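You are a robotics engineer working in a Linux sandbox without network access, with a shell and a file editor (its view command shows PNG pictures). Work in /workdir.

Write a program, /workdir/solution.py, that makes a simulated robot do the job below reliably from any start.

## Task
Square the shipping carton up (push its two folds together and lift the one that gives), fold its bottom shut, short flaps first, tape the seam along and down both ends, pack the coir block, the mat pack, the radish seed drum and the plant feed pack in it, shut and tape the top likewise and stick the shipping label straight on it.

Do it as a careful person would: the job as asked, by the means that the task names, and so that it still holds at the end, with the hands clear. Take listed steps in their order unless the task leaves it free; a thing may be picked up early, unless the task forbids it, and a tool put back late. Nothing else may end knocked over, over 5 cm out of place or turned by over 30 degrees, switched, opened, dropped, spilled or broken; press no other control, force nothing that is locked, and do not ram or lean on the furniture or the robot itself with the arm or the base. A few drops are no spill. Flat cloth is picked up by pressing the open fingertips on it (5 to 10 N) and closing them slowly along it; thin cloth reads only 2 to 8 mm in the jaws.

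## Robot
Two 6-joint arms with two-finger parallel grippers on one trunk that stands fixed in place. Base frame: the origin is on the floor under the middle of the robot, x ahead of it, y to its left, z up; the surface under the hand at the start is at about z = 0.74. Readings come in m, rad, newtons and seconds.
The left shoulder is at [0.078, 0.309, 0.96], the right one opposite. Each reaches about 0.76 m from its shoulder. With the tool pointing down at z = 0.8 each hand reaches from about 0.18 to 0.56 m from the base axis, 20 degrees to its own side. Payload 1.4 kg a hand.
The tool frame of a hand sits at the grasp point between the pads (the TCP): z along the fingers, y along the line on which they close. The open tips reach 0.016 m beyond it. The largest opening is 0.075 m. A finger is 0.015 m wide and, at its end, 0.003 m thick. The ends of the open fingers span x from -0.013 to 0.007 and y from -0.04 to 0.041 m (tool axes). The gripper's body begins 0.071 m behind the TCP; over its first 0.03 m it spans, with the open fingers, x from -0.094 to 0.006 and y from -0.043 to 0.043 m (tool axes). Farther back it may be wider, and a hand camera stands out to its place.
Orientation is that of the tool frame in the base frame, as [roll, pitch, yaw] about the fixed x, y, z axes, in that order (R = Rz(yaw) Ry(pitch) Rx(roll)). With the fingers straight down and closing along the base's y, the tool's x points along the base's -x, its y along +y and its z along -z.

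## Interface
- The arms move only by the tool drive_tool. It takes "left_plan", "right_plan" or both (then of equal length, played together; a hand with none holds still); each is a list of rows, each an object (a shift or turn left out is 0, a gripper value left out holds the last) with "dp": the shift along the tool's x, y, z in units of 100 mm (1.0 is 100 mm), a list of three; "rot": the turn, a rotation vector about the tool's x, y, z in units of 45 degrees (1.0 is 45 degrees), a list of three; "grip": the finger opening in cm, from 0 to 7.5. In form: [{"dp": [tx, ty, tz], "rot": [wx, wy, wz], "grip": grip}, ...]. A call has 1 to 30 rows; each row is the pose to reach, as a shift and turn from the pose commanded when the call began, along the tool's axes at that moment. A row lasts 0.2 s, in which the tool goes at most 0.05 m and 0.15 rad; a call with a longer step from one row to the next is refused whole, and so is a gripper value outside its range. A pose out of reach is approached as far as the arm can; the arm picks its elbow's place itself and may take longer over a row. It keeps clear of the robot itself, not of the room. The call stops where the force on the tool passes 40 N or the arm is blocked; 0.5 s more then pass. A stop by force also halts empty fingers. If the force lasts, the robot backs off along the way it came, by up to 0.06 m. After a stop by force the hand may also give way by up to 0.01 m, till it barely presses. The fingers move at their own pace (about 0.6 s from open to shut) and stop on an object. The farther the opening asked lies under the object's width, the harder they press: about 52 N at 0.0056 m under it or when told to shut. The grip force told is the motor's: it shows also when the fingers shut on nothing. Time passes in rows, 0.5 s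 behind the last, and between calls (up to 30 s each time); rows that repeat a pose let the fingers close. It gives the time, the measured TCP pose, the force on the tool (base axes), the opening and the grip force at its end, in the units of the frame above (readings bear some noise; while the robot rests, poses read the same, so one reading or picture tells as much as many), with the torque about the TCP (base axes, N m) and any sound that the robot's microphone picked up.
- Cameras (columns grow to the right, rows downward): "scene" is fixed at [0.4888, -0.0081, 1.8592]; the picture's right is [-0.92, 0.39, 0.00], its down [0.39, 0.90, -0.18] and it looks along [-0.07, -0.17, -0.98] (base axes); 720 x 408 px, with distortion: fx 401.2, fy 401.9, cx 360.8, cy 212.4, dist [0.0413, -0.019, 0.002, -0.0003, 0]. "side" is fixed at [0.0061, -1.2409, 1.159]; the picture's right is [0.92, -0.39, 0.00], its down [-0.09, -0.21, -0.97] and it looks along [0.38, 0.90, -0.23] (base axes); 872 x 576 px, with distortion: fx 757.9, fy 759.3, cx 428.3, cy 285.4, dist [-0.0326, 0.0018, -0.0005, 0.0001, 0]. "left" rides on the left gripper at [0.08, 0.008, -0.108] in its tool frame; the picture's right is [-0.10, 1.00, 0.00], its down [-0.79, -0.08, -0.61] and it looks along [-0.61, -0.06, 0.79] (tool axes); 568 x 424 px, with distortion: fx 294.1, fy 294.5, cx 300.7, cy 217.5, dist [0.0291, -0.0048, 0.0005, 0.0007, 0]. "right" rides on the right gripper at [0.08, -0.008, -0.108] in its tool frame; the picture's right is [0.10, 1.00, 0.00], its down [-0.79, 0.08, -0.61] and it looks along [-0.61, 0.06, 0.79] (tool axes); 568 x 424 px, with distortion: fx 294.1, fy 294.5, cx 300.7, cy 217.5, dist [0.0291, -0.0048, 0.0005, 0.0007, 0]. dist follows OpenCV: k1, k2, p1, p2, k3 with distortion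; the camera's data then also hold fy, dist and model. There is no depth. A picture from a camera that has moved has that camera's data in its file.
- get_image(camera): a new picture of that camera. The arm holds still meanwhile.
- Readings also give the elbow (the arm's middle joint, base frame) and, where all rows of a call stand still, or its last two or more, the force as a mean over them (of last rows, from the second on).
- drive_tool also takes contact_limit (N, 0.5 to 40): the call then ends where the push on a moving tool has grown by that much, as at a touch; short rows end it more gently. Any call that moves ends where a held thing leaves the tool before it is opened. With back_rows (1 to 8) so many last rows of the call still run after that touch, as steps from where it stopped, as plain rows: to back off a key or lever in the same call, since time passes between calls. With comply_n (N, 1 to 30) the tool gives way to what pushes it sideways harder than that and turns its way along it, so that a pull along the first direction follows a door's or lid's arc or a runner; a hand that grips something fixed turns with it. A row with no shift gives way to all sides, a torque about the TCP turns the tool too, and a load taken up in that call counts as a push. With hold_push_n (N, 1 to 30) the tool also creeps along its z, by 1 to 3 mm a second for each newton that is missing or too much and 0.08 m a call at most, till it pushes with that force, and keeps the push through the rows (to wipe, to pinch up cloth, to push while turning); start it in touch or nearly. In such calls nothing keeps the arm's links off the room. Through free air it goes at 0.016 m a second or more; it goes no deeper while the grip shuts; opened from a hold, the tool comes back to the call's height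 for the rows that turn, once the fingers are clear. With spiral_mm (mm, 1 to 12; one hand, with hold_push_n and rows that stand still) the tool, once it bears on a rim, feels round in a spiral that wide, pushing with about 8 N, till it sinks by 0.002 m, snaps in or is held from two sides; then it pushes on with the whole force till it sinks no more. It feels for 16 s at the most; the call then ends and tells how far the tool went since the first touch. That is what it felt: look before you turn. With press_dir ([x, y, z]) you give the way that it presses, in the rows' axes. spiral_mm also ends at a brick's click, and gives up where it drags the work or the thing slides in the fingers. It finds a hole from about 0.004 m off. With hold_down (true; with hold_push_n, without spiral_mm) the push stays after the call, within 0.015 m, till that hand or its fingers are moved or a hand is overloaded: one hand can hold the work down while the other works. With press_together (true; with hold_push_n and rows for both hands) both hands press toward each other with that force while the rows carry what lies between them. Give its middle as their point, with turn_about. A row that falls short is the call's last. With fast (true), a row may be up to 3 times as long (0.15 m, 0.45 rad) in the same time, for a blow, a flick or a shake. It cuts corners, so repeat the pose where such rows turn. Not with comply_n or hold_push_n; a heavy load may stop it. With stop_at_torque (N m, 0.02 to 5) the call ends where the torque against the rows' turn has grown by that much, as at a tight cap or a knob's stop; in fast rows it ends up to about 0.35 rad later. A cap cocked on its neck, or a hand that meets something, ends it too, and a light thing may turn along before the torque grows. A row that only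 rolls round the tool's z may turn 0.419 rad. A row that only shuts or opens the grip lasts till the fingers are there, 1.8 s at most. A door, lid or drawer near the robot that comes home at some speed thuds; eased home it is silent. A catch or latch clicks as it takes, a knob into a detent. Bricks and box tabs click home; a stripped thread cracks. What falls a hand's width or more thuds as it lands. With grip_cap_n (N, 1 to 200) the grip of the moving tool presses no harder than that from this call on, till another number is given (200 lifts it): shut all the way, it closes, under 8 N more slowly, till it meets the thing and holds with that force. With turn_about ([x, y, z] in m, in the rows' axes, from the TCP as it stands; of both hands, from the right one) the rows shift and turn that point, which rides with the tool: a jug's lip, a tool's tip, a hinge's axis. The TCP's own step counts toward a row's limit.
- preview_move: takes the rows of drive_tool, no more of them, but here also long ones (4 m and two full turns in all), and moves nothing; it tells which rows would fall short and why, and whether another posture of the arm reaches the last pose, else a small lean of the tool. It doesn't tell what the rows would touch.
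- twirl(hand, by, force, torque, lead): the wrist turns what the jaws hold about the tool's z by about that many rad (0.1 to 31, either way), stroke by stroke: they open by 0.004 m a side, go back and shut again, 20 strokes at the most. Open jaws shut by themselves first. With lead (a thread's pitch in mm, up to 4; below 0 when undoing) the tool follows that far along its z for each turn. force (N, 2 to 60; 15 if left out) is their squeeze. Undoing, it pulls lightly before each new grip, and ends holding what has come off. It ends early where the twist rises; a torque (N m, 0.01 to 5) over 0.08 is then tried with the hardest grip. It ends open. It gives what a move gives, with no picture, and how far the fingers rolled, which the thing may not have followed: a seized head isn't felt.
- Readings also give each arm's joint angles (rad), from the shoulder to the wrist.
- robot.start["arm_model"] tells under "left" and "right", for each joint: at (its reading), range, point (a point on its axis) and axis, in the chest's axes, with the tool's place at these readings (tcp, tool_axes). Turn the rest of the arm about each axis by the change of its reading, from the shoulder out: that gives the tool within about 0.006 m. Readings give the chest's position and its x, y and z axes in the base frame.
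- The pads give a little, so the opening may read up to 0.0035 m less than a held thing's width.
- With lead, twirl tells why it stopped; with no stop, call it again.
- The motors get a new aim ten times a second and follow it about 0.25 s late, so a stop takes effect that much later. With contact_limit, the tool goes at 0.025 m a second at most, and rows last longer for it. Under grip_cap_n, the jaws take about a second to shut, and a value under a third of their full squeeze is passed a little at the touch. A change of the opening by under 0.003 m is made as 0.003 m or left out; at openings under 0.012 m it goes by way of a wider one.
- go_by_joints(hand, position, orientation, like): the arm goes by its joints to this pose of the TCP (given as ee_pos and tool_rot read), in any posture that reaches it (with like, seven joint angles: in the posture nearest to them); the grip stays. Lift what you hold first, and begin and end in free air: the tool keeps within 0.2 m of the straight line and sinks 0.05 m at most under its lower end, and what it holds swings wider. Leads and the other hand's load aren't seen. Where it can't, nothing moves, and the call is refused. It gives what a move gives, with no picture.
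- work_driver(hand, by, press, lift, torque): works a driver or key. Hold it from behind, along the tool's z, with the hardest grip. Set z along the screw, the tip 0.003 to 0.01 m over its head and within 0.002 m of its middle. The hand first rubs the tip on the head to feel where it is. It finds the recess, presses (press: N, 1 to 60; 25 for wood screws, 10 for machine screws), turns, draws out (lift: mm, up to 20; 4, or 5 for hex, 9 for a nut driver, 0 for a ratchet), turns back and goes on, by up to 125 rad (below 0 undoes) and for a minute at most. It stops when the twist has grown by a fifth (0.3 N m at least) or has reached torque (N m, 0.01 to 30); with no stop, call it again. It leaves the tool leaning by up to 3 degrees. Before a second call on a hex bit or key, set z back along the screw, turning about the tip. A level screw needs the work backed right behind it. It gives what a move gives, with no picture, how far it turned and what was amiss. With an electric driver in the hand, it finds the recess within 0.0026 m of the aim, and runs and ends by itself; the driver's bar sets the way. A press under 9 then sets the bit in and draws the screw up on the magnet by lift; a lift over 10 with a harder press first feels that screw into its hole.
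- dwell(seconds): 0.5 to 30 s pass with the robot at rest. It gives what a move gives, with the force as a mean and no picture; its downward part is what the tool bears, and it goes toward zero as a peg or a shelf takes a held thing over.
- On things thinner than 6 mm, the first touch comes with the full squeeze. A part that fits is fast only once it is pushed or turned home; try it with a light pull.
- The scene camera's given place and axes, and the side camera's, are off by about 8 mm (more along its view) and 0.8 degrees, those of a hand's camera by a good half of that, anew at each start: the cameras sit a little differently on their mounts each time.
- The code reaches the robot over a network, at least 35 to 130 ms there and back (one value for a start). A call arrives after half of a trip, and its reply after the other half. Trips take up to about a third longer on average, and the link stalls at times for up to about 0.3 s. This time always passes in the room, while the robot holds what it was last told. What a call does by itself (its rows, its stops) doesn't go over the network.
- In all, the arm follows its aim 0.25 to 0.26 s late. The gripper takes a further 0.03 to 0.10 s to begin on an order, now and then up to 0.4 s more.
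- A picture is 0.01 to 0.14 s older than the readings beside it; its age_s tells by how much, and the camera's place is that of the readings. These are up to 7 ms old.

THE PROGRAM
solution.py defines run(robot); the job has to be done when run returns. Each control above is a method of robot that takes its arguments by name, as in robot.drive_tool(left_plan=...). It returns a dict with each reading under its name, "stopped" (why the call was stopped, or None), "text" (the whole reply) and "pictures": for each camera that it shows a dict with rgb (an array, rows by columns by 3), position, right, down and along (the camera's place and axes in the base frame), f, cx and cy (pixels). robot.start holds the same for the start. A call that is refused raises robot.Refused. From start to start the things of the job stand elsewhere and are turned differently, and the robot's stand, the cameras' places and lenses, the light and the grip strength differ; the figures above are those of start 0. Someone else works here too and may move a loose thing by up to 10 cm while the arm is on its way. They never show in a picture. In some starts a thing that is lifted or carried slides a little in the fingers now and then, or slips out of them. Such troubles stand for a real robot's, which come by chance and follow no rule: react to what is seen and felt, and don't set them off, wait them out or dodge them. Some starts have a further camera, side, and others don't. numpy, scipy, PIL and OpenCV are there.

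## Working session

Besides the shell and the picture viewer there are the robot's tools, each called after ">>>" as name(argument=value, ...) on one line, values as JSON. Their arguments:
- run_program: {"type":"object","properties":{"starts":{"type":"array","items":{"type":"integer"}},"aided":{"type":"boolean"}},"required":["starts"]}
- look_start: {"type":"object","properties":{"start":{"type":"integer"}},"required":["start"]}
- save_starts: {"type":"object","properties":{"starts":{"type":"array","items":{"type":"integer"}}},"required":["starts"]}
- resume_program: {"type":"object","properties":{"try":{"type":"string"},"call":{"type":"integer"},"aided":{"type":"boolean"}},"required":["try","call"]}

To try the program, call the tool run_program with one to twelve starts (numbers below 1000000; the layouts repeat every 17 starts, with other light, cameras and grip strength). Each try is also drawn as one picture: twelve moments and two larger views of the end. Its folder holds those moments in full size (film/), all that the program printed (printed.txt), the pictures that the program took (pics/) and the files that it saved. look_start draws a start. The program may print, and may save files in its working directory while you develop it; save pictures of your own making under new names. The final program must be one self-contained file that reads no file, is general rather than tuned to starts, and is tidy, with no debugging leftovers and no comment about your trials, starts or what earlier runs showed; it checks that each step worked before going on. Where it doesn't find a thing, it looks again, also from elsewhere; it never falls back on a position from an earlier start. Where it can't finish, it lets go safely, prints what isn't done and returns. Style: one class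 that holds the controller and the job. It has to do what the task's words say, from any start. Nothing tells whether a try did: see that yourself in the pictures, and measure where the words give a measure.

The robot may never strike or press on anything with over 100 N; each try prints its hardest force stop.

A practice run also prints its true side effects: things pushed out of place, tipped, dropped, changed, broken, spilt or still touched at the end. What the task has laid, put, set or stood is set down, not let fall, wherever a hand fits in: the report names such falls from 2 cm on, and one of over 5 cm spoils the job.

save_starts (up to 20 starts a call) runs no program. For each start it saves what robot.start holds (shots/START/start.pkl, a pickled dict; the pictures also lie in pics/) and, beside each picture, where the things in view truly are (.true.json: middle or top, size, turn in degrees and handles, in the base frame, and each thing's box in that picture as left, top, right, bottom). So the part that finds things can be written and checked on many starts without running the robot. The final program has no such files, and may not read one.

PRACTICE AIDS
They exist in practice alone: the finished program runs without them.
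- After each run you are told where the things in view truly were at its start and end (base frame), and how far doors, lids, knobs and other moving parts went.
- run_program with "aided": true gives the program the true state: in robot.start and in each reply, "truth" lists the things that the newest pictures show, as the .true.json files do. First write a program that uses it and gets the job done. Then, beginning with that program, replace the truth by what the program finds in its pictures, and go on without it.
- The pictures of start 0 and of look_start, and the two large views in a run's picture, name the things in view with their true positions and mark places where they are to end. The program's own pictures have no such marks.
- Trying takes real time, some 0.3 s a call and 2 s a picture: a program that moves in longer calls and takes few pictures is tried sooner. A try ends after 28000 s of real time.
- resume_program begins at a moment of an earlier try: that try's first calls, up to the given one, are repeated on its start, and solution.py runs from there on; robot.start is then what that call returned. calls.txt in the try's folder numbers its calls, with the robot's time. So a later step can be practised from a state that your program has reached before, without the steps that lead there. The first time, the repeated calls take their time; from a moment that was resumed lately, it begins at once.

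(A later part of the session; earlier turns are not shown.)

```bash
cd /workdir && ./show 2>/dev/null; ./mont.py v/a.png 3 520 runs/025_start5/pics/{130_side.png:150,150,600,450,141_side.png:150,150,600,450,142_left.png} 2>/dev/null || ./mont.py v/a.png 3 520 runs/025_start5/pics/130_side.png:150,150,600,450 runs/025_start5/pics/141_side.png:150,150,600,450 runs/025_start5/pics/142_left.png
```

```text
 79 124s L 401,93,796 e-3,0,-3 r1 F1,1,3 g0
      box b:0,0,0,0 t:0,0,0,0 w2 [0.406, 0.003, 0.746] y-92 t0
 80 128s L 391,96,756 e-13,3,-11 r3 F1,0,20 g0
---- 0 0
 81 132s R 394,-129,810 e-6,3,-1 r1 F-9,-4,0 g0
      box b:0,0,0,0 t:0,0,0,0 w2 [0.405, 0.003, 0.746] y-92 t0
 82 134s R 396,-129,771 e-3,3,0 r1 F-1,-1,12 g0
 83 136s R 400,-145,771 e2,27,0 r6 F7,9,6 g0
 84 138s R 405,-183,771 e8,29,0 r7 F6,7,6 g0
 85 140s R 395,-214,799 e-2,-2,-2 r1 F0,1,-4 g0
---- 90 28
 86 142s R 396,-138,806 e-4,-1,-4 r1 F1,1,2 g0
 87 144s R 396,-137,769 e-3,0,0 r1 F1,-1,13 g0
 88 146s R 397,-163,769 e-1,14,0 r3 F6,5,2 g0
 89 148s R 396,-201,769 e-1,16,0 r4 F-1,5,5 g0
 90 150s R 395,-217,798 e-1,0,-2 r0 F-1,1,-4 g0
---- 0 28
 91 153s R 389,-131,806 e-5,1,-3 r1 F1,0,2 g0
 92 156s R 389,-133,771 e-6,-2,2 r1 F-1,0,20 g0
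 93 158s R 391,-144,772 e-2,28,3 r7 F2,8,4 g0
 94 160s R 392,-182,772 e1,30,3 r7 F4,7,3 g0
 95 162s R 389,-207,798 e-3,5,0 r2 F-1,1,-4 g0
---- 90 12
 96 164s R 398,-135,809 e-2,-1,-2 r1 F-8,-3,0 g0
 97 166s R 396,-137,770 e-3,-3,0 r1 F-1,0,12 g0
 98 168s R 398,-153,771 e0,22,0 r5 F6,6,4 g0
 99 170s R 401,-191,771 e5,23,0 r6 F7,6,4 g0
 100 172s R 394,-213,799 e-3,2,-2 r1 F0,0,-4 g0
real 55 cpu 1
```

View /workdir/v/a.png

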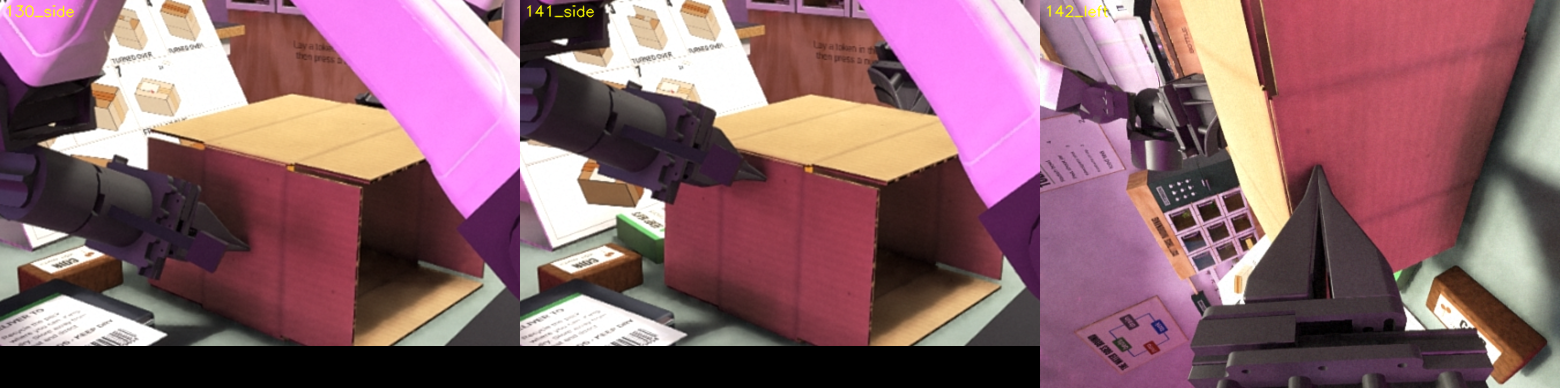

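```bash
cd /workdir && python3 - <<'E'
from off import *
for run in ('025','026'):
 for h in SIDE:
  for n,hh,q,qm,sl,b,lag,w,push in pickle.load(open(f'runs/{run}_start5/rec.pkl','rb')):
    if hh!=h or n in(108,109,111) or run=='026' and n>102: continue
    off=joint_torques(q,h,TIP,push)/STIFFNESS
    print(n,h[0],'err',np.round((qm-q)/DEG,1),'ff',np.round(off/DEG,1),'spring',np.round((q+off+sl*lag-qm)/DEG,1))
E
```

```text
100 l err [ 0.4  0.   1.  -1.   0.8  1. ] ff [0. 0. 0. 0. 0. 0.] spring [ 0.1  1.5  0.1 -0.3 -1.8 -1.8]
102 l err [ 0.4  0.5  0.5 -0.4 -0.2  0.4] ff [ 1.3  0.   0.1  0.3 -2.4  0.5] spring [ 1.4 -1.9  0.6 -0.7 -3.2  1. ]
106 l err [ 0.3  0.2  0.5 -0.2 -0.2  0.4] ff [ 1.3  0.   0.1  0.3 -2.4  0.5] spring [ 1.5 -1.6 -0.2  1.7 -3.2  1. ]
107 l err [ 0.4  0.2  0.5 -0.  -0.6  0.4] ff [ 1.3  0.   0.1  0.3 -2.4  0.5] spring [ 1.4 -1.6 -1.4  1.6 -2.8  0.9]
110 l err [ 0.3  0.2  0.4 -0.3 -0.6  0.3] ff [ 1.3  0.   0.1  0.3 -2.4  0.5] spring [ 1.4 -1.7 -1.4  1.8 -2.8  0.8]
112 l err [ 0.4  0.2  0.2 -0.2 -0.5  0.4] ff [ 1.3  0.   0.1  0.3 -2.4  0.5] spring [ 1.3 -1.7 -1.2  1.8 -2.8  0.4]
101 r err [ 0.2  0.3  0.3 -0.2  0.2  0.4] ff [0. 0. 0. 0. 0. 0.] spring [ 0.3  1.2  0.8 -1.1 -1.2  0.5]
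102 r err [ 0.2  0.5  0.6 -0.3  0.  -0. ] ff [ 1.1 -0.1 -0.3 -1.  -1.8  0.6] spring [ 1.4 -0.7  0.2 -2.  -0.8  1.5]
106 r err [ 0.2  0.2  0.8 -0.7  0.2  0.2] ff [ 1.1 -0.1 -0.3 -1.  -1.8  0.6] spring [ 1.4 -1.8 -0.5  1.  -1.1  1.1]
107 r err [ 0.2  0.4  0.8 -0.   0.2  0.3] ff [ 1.1 -0.1 -0.3 -1.  -1.8  0.6] spring [ 1.3 -2.  -1.3  0.4 -1.1  0.9]
110 r err [0.2 0.5 0.2 0.4 0.7 0.3] ff [ 1.1 -0.1 -0.3 -1.  -1.8  0.6] spring [ 1.1 -2.1 -1.5 -0.  -1.6  0.3]
112 r err [ 0.3  0.2  0.6 -0.5  0.7  0.5] ff [ 1.1 -0.1 -0.2 -1.  -1.8  0.6] spring [ 0.9 -1.8 -1.9  0.8 -1.8 -0.7]
100 l err [ 0.4  0.   1.  -1.   0.8  1. ] ff [0. 0. 0. 0. 0. 0.] spring [ 0.1  1.5  0.1 -0.3 -1.8 -1.8]
102 l err [ 3.2  0.3  0.7 -0.6 -4.6  1.2] ff [ 3.2  0.1  0.2  0.6 -5.7  1.3] spring [ 0.4 -1.7  0.5 -0.1 -2.1  1. ]
101 r err [ 0.2  0.4  0.2  0.4  0.5 -0. ] ff [0. 0. 0. 0. 0. 0.] spring [ 0.3  1.1  0.8 -1.7 -1.5  0.9]
102 r err [ 2.7  0.5  0.3 -1.3 -0.9  0.8] ff [ 2.7 -0.3 -0.7 -2.3 -4.3  1.4] spring [ 0.5 -0.9  0.1 -2.3 -2.4  1.5]
```

```bash
cd /workdir && cat > j4.py <<'E'
def job(s):
    def at(h,f=0,off=0,d=ZERO): i=SIDE[h]*u; return by_tip(tip[h]-off*i+d,R[h],g,f*i)
    for name,g,rl,rr,f,d,sp in (('side',0.,90,90,5,.025*Z-.03*Y,.04),('fast',0.,90,90,5,.025*Z,.15),('open',.05,0,0,5,.025*Z,.04),('open7',.05,0,0,7,.025*Z-.03*Y,.04)):
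        c=s.things['carton']; u=c.R[:,0]; yaw=heading(u); P=carton_plates(c); log('---',name)
        tip={h:c.p+c.R@(P[h].centre+.006*P[h].axes[:,2]) for h in SIDE}
        R={'left':leaning(yaw,66,yaw+rl),'right':leaning(yaw+180,66,yaw+180-rr)}
        s.travel(**{h:at(h,0,.03) for h in SIDE})
        s.move(.04,**{h:[at(h),at(h,f)] for h in SIDE})
        s.move(sp,**{h:at(h,f,0,d) for h in SIDE}); s.pic('side')
        s.move(.04,**{h:[at(h,f,0,d*(X+Y)),at(h,0,.03,d*(X+Y))] for h in SIDE}); s.find_carton()
E
./rs 023 sq; ./mk 5 st.py j4.py
```

```text
/workdir/runs/023_start5 call 99
dry ok 5 20 39.2 real 0 cpu 1
```

>>> resume_program(try="runs/023_start5", call=99, aided=true)

```text
start 5: the program ran to its end; ended at 177 s after 10 calls; force stops 0; side effects: none; picture: runs/029_start5/film.png
truly, at the start (base frame, m): shipping carton middle [0.406, 0.003, 0.746], turned -92.0 degrees; coir block middle [0.597, 0.152, 0.76], turned 82.0 degrees; shipping carton inside top [0.361, 0.005, 0.822], turned -92.0 degrees; mat pack middle [0.628, 0.032, 0.758], turned -19.0 degrees; radish seed drum middle [0.606, -0.323, 0.766], turned 131.0 degrees; plant feed pack middle [0.614, -0.239, 0.765], turned -28.0 degrees; shipping label middle [0.417, 0.313, 0.819], turned -92.0 degrees; green tape gun middle [0.447, -0.461, 0.773], turned 2.0 degrees; shipping carton left bottom flap middle [0.322, 0.037, 0.752], turned to 0.0 degrees (shut 90.0, open 0.0); shipping carton front bottom flap middle [0.317, 0.007, 0.746], turned to 0.0 degrees (shut 90.0, open 0.0); shipping carton left wall middle [0.407, 0.033, 0.752], turned to 2.0 degrees (shut 90.0, open 0.0); label feeder middle [0.443, 0.312, 0.781], turned -92.0 degrees; shipping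 carton left top flap middle [0.492, 0.03, 0.752], turned to 0.0 degrees (shut 90.0, open 0.0); shipping carton back bottom flap middle [0.311, -0.143, 0.755], turned to 0.0 degrees (shut 90.0, open 0.0); shipping carton front top flap middle [0.494, 0.0, 0.746], turned to 0.0 degrees (shut 90.0, open 0.0); shipping carton back wall middle [0.4, -0.147, 0.755], turned to 178.0 degrees (shut 90.0, open 0.0)
truly, at the end (base frame, m): shipping carton middle [0.403, 0.024, 0.746], turned -97.0 degrees; coir block middle [0.597, 0.152, 0.76], turned 82.0 degrees; mat pack middle [0.628, 0.032, 0.758], turned -19.0 degrees; radish seed drum middle [0.606, -0.323, 0.766], turned 131.0 degrees; plant feed pack middle [0.614, -0.239, 0.765], turned -28.0 degrees; shipping label middle [0.417, 0.313, 0.819], turned -92.0 degrees; shipping carton left wall middle [0.412, 0.093, 0.814], turned to 59.9 degrees (shut 90.0, open 0.0); shipping carton right wall middle [0.386, -0.119, 0.812], turned to 59.9 degrees (shut 90.0, open 0.0); shipping carton left top flap middle [0.496, 0.082, 0.814], turned to -0.0 degrees (shut 90.0, open 0.0); shipping carton right top flap middle [0.47, -0.129, 0.811], turned to -0.0 degrees (shut 90.0, open 0.0); shipping carton left bottom flap middle [0.328, 0.103, 0.814], turned to -0.0 degrees (shut 90.0, open 0.0); shipping carton right bottom flap middle [0.301, -0.108, 0.811], turned to -0.0 degrees (shut 90.0, open 0.0); shipping carton back wall middle [0.394, -0.05, 0.879], turned to 120.1 degrees (shut 90.0, open 0.0); shipping carton back top flap middle [0.482, -0.061, 0.879], turned to 0.0 degrees (shut 90.0, open 0.0); shipping carton back bottom flap middle [0.306, -0.039, 0.879], turned to 0.0 degrees (shut 90.0, open 0.0); shipping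 carton front top flap middle [0.491, 0.013, 0.746], turned to 0.0 degrees (shut 90.0, open 0.0)
truly, parts that move: shipping carton left bottom flap turns from 90 (shut) to 0 (open) degrees: 0 at the start, 0 to 0 on the way, -0 at the end; shipping carton front bottom flap turns from 90 (shut) to 0 (open) degrees: 0 at the start, 0 to 0.2 on the way, 0.2 at the end; shipping carton left wall turns from 90 (shut) to 0 (open) degrees: 2 at the start, 2 to 86.8 on the way, 59.9 at the end; shipping carton left top flap turns from 90 (shut) to 0 (open) degrees: 0 at the start, 0 to 0 on the way, -0 at the end; shipping carton back bottom flap turns from 90 (shut) to 0 (open) degrees: 0 at the start, 0 to 0 on the way, 0 at the end; shipping carton front top flap turns from 90 (shut) to 0 (open) degrees: 0 at the start, 0 to 0 on the way, 0 at the end; shipping carton back wall turns from 90 (shut) to 0 (open) degrees: 178 at the start, 93.2 to 178 on the way, 120.1 at the end; shipping carton right wall turns from 90 (shut) to 0 (open) degrees: 86.8 at the start, 59.7 to 86.8 on the way, 59.9 at the end
```

```bash
cd /workdir && ./show 2>/dev/null | sed 's/b:0,0,0,0 t:0,0,0,0//' | grep -v carton
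```

```text
--- side
 100 167s L 413,161,822 e-7,-2,-6 r2 F-4,0,2 g0
      box  w86 [0.405, 0.014, 0.746] y-96 t0
 101 170s R 382,-141,822 e-3,1,-4 r1 F0,-2,3 g0
 102 172s L 412,130,824 e-4,-2,-3 r1 F8,8,-4 g0 R 387,-111,822 e-2,1,-5 r1 F5,-7,-3 g0
      box  w86 [0.405, 0.015, 0.746] y-96 t0
 103 174s L 409,94,854 e-7,-8,2 r2 F9,5,-3 g0 R 386,-135,851 e-3,7,-1 r1 F-2,2,-4 g0
      box  w59 [0.404, 0.016, 0.761] y-97 t8
 105 177s L 420,133,829 e0,1,1 r1 F-7,-4,3 g0 R 384,-170,826 e-2,1,0 r1 F-6,4,4 g0
      box  w59 [0.403, 0.024, 0.746] y-97 t0
real 13 cpu 1
```

```bash
cd /workdir && ls && wc -l src/*.py dev.py j3.py j4.py
```

```text
a.py
b.py
base.py
c.py
col.py
ctl.py
dev.py
dry.py
j1.py
j2.py
j3.py
j4.py
last
lib.py
mk
mont.py
off.py
old
pics
rs
runs
shots
show
solution.py
src
st.py
start0
v
viz.py
  215 src/00_geometry.py
   52 src/10_shapes.py
  113 src/20_vision.py
  265 src/30_control.py
  113 src/40_look.py
   82 src/60_carton.py
  108 dev.py
    2 j3.py
   10 j4.py
  960 total
```

```bash
cd /workdir && cat src/00_geometry.py src/10_shapes.py
```

```text
"""Squares, tapes, packs and labels a shipping carton with two soft arms.

Lengths are in metres, forces in newtons, joint angles in radians and all other angles in degrees.
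"""
from collections import namedtuple
from itertools import product
from types import SimpleNamespace as Record

import cv2
import numpy as np
from scipy.ndimage import gaussian_filter1d, minimum_filter1d
from scipy.spatial.transform import Rotation

# ---------------------------------------------------------------- geometry

DEG = np.pi / 180
X, Y, Z = EYE = np.eye(3)
ZERO = np.zeros(3)
DOWN = np.diag([-1.0, 1.0, -1.0])
Box = namedtuple("Box", "centre half axes")
Way = namedtuple("Way", "p R grip push", defaults=(None, ZERO))


class Trouble(Exception):
    """A step cannot be done or did not work."""


def vec(*values):
    return np.array(values, float)


def norm(v):
    return np.linalg.norm(v, axis=-1)


def unit(v):
    return np.asarray(v, float) / np.maximum(norm(v), 1e-12)[..., None]


def sin(angle):
    return np.sin(np.asarray(angle) * DEG)


def cos(angle):
    return np.cos(np.asarray(angle) * DEG)


def wrap(angle, period=360):
    return (angle + period / 2) % period - period / 2


def heading(v):
    return np.arctan2(v[..., 1], v[..., 0]) / DEG


def rot(axis, angle):
    """Rotation matrices about a unit axis, one for each angle."""
    c, s = cos(angle)[..., None, None], sin(angle)[..., None, None]
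    x, y, z = axis
    return c * EYE + s * np.array([[0, -z, y], [z, 0, -x], [-y, x, 0]]) + (1 - c) * np.outer(axis, axis)


def spin(rotvec):
    return cv2.Rodrigues(np.asarray(rotvec, float))[0]


def unspin(R):
    return Rotation.from_matrix(R).as_rotvec()


def apply(R, v):
    return (R @ np.asarray(v, float)[..., None])[..., 0]


def grid(*axes):
    """All combinations of the given values, as one flat array for each axis."""
    return [a.ravel() for a in np.meshgrid(*axes, indexing="ij")]


def placed(boxes, origin, R):
    return [Box(origin + R @ b.centre, b.half, R @ b.axes) for b in boxes]


def box_distance(points, box):
    d = np.abs((points - box.centre) @ box.axes) - box.half
    return norm(np.maximum(d, 0)) + np.minimum(d.max(-1), 0)


def ball_gap(a, b):
    """Least gap between two sets of balls, each given as rows of x, y, z, radius."""
    square = (a[..., :, None, :3] ** 2).sum(-1) + (b[..., None, :, :3] ** 2).sum(-1)
    square = square - 2 * a[..., :3] @ np.swapaxes(b[..., :3], -1, -2)
    return (np.sqrt(np.maximum(square, 0)) - a[..., :, None, 3] - b[..., None, :, 3]).min((-1, -2))


# ---------------------------------------------------------------- the arms

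SIDE = {"left": 1, "right": -1}
OTHER = {"left": "right", "right": "left"}
Q_LOW = vec(-2.583, -1.535, 0.035, -1.535, 0.035, -2.059)
Q_HIGH = vec(3.019, 2.059, 3.054, 1.535, 3.106, 2.059)
STIFFNESS = vec(80, 80, 80, 10, 10, 10)
FRICTION_LAG = vec(0.48, 1.48, 1.05, 1.3, 1.0, 0.87) * DEG
UPPER_ARM, FOREARM, WRIST, HAND = 0.264, vec(-0.06, 0, 0.245), 0.074, vec(0.044, 0, 0.166)
TIP, TIP_RADIUS = vec(-0.002, 0, 0.011), 0.005
ROBOT_BODY = [Box(vec(0.045, 0, 0.848), vec(0.12, 0.42, 0.02), EYE),
              Box(vec(-0.02, 0, 1.1), vec(0.05, 0.05, 0.6), EYE),
              Box(vec(0.065, 0.3, 0.93), vec(0.05, 0.05, 0.065), EYE),
              Box(vec(0.065, -0.3, 0.93), vec(0.05, 0.05, 0.065), EYE)]


def leaning(way, tilt, roll):
    """Tool axes with the fingers tilted from straight down toward a heading; roll is the heading of the gripper's back."""
    return rot(Z, way) @ rot(Y, -np.asarray(tilt)) @ rot(Z, roll - way) @ DOWN


def by_tip(point, R, grip=None, push=ZERO):
    return Way(point - R @ TIP, R, grip, push)


def arm_foot(hand):
    return vec(0.06, 0.3 * SIDE[hand], 0.96)


def links(q, hand):
    """Origin and axes of upper arm, forearm, wrist and tool."""
    a, side = np.moveaxis(np.asarray(q), -1, 0) / DEG, SIDE[hand]
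    turret = rot(Z, -side * a[0])
    upper = turret @ rot(Y, a[1])
    fore = upper @ rot(Y, a[2])
    wrist = fore @ rot(Y, a[3])
    tool = wrist @ rot(X, side * (90 - a[4])) @ rot(Z, -side * a[5])
    shoulder = arm_foot(hand) + 0.02 * turret[..., 0]
    elbow = shoulder + UPPER_ARM * upper[..., 2]
    knuckle = elbow + fore @ FOREARM
    return [(shoulder, upper), (elbow, fore), (knuckle, wrist), (knuckle + WRIST * wrist[..., 2] + tool @ HAND, tool)]


def forward(q, hand):
    return links(q, hand)[-1]


def inverse(p, R, hand):
    """Joint angles for tool poses, and the room left to the nearest limit (below 0: out of reach)."""
    side = SIDE[hand]
    w = p - R @ HAND - arm_foot(hand)
    azimuth = np.arctan2(w[..., 1], w[..., 0])
    local = rot(Z, -azimuth / DEG) @ R
    sway = np.arcsin(np.clip(-local[..., 1, 2], -1, 1))
    pitch = (np.arctan2(local[..., 0, 2], local[..., 2, 2]) + 0.5) % (2 * np.pi) - 0.5
    rest = rot(X, -sway / DEG) @ rot(Y, -pitch / DEG) @ local
    out = np.hypot(w[..., 0], w[..., 1]) - 0.02 - WRIST * np.sin(pitch)
    up = w[..., 2] - WRIST * np.cos(pitch)
    span, fore = np.hypot(out, up), norm(FOREARM)
    bend = np.arccos(np.clip((span ** 2 - UPPER_ARM ** 2 - fore ** 2) / (2 * UPPER_ARM * fore), -1, 1))
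    shoulder = np.arctan2(out, up) - np.arctan2(fore * np.sin(bend), UPPER_ARM + fore * np.cos(bend))
    elbow = bend + np.arctan2(-FOREARM[0], FOREARM[2])
    q = np.stack([-side * azimuth, shoulder, elbow, pitch - shoulder - elbow, np.pi / 2 - side * sway,
                  -side * np.arctan2(rest[..., 1, 0], rest[..., 0, 0])], -1)
    return q, np.minimum(np.minimum(q - Q_LOW, Q_HIGH - q).min(-1), 10 * (UPPER_ARM + fore - span))


def joint_torques(q, hand, point, force):
    """What the joints must give for a force at a point that is given in the tool's axes."""
    (shoulder, upper), (elbow, _), (knuckle, wrist), (p, tool) = links(q, hand)
    side, across, hub = SIDE[hand], upper[:, 1], knuckle + WRIST * wrist[:, 2]
    axes = np.array([-side * Z, across, across, across, -side * wrist[:, 0], -side * tool[:, 2]])
    pivots = np.array([arm_foot(hand), shoulder, elbow, knuckle, hub, hub])
    return np.cross(axes, p + tool @ point - pivots) @ force


def reading_shift(q, hand, error):
    """The part of the readings' error that is a plain shift; it fades as the arm stretches."""
    out = error[6] * np.cos(q[..., 0]) - SIDE[hand] * error[7] * np.sin(q[..., 0])
    kept = np.clip(0.028 * (q[..., 2] - 0.38 - 7 * out + error[12]) / (np.abs(out) + 1e-6), 0, 1)
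    return error[6:9] * (1 - (1 - kept[..., None]) * (X + Y))


def true_forward(q, hand, error):
    """Tool pose of an arm whose readings are off by error: joint zeros (6), shift (3), turn (3) and its fading."""
    p, R = forward(q + error[:6], hand)
    tilt, foot = spin(error[9:12]), arm_foot(hand)
    return foot + reading_shift(q, hand, error) + (p - foot) @ tilt.T, tilt @ R


def true_inverse(p, R, hand, error):
    tilt, foot, shift = spin(error[9:12]), arm_foot(hand), error[6:9]
    for _ in range(6):
        q, room = inverse(foot + (p - foot - shift) @ tilt, tilt.T @ R, hand)
        q, before = q - error[:6], shift
        shift = reading_shift(q, hand, error)
        if np.abs(shift - before).max() < 2e-4:
            break
    return q, np.minimum(room, np.minimum(q - Q_LOW, Q_HIGH - q).min(-1))


def link_balls(hand, grip):
    """Balls that fill the four links, each in its own axes; the fingers come last."""
    line, gap = np.linspace, grip / 2
    tool = [line((-0.044, 0, -0.172, 0.032), (-0.044, 0, -0.112, 0.032), 3),
            line((0.01, 0, -0.128, 0.007), (0.06, 0, -0.128, 0.007), 3), [(0.09, 0.008 * SIDE[hand], -0.124, 0.016)]]
    tool += [line((-0.08, y, -0.085, 0.016), (-0.008, y, -0.085, 0.016), 4) for y in (-0.028, 0.028)]
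    for s in (-1, 1):
        tool += [line((-0.005, s * (gap + 0.011), -0.06, 0.013), (-0.08, s * (gap + 0.011), -0.06, 0.013), 3),
                 line((-0.002, s * (gap + 0.007), -0.035, 0.009), (-0.04, s * (gap + 0.007), -0.037, 0.009), 2)]
    for s in (-1, 1):
        tool += [[(0.001, s * (gap + 0.004), -0.012, 0.006), (-0.02, s * (gap + 0.004), -0.012, 0.006),
                  (-0.002, s * (gap + 0.002), 0.011, 0.005)]]
    return [line((0, 0, 0.09, 0.042), (0, 0, 0.264, 0.046), 5),
            line((-0.06, 0, 0.02, 0.036), (-0.06, 0, 0.2, 0.032), 6),
            vec((0, -0.012, 0, 0.036), (0, 0.012, 0, 0.036), (-0.045, 0, 0.035, 0.026), (-0.068, 0, WRIST, 0.036)),
            np.vstack(tool)]


FINGER_BALLS = 6


# ---------------------------------------------------------------- the things

LENGTH, WIDTH, HEIGHT, CARD, FLAP = 0.21, 0.15, 0.101, 0.0035, 0.0765
WALLS = ("front", "right", "back", "left")
GOODS = {"coir block": vec(0.085, 0.052, 0.032), "mat pack": vec(0.095, 0.05, 0.028),
         "radish seed drum": vec(0.05, 0.05, 0.044), "plant feed pack": vec(0.04, 0.04, 0.042)}
ROLL, ROLLER, ROLLER_RADIUS = vec(0.125, 0.026, 0), vec(0.234, -0.034, 0), 0.012


def carton_plates(carton):
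    """Walls and flaps in the carton's axes: x along the seam, y from bottom to top, z from front to back.

    Each plate has its x along the crease, its y toward the top and its z outward.
    """
    lean = WIDTH * vec(cos(carton.angle), 0, sin(carton.angle))
    corners = np.array([ZERO, LENGTH * X, LENGTH * X + lean, lean]) - (LENGTH * X + lean) / 2
    plates = {}
    for k, wall in enumerate(WALLS):
        a, b = corners[k], corners[(k + 1) % 4]
        axes = np.column_stack([unit(a - b), Y, np.cross(unit(a - b), Y)])
        middle, half = (a + b) / 2 + CARD / 2 * axes[:, 2], vec(norm(a - b) / 2, HEIGHT / 2 - 0.004 * (k % 2), CARD / 2)
        plates[wall] = Box(middle, half, axes)
        for end in (-1, 1):
            folded = axes @ rot(X, -end * carton.flaps.get((wall, end), 0))
            plates[wall, end] = Box(middle + end * (half[1] * Y + FLAP / 2 * folded[:, 1]),
                                    vec(half[0] - 0.003, FLAP / 2, CARD / 2), folded)
    return plates


def solid(thing):
    """Boxes that fill a thing. A carton has its origin in its middle, the gun in its handle, the rest on the table."""
    if thing.kind == "carton":
        boxes = carton_plates(thing).values()
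        if thing.angle < 5:
            boxes = [Box(ZERO, vec((LENGTH + WIDTH) / 2, HEIGHT / 2 + FLAP, 0.006), EYE)]
    elif thing.kind == "gun":
        boxes = [Box(ZERO, vec(0.061, 0.011, 0.017), EYE), Box(ROLL, vec(0.05, 0.05, 0.029), EYE),
                 Box(vec(0.2, -0.02, 0), vec(0.048, 0.018, 0.029), rot(Z, -25))]
    elif thing.kind == "leaflet":
        boxes = [Box(vec(0.095, 0, 0.132), vec(0.163, 0.21, 0.004), rot(Y, -55)),
                 Box(vec(0.12, 0, 0.04), vec(0.075, 0.21, 0.04), EYE)]
    elif thing.kind == "feeder":
        boxes = [Box(0.0375 * Z, vec(0.06, 0.06, 0.0375), EYE), Box(vec(-0.07, 0, 0.075), vec(0.014, 0.038, 0.001), EYE)]
    else:
        boxes = [Box(GOODS[thing.kind][2] / 2 * Z, GOODS[thing.kind] / 2, EYE)]
    return placed(boxes, thing.p, thing.R)


def changed(thing, **changes):
    return Record(**{**vars(thing), **changes})
```

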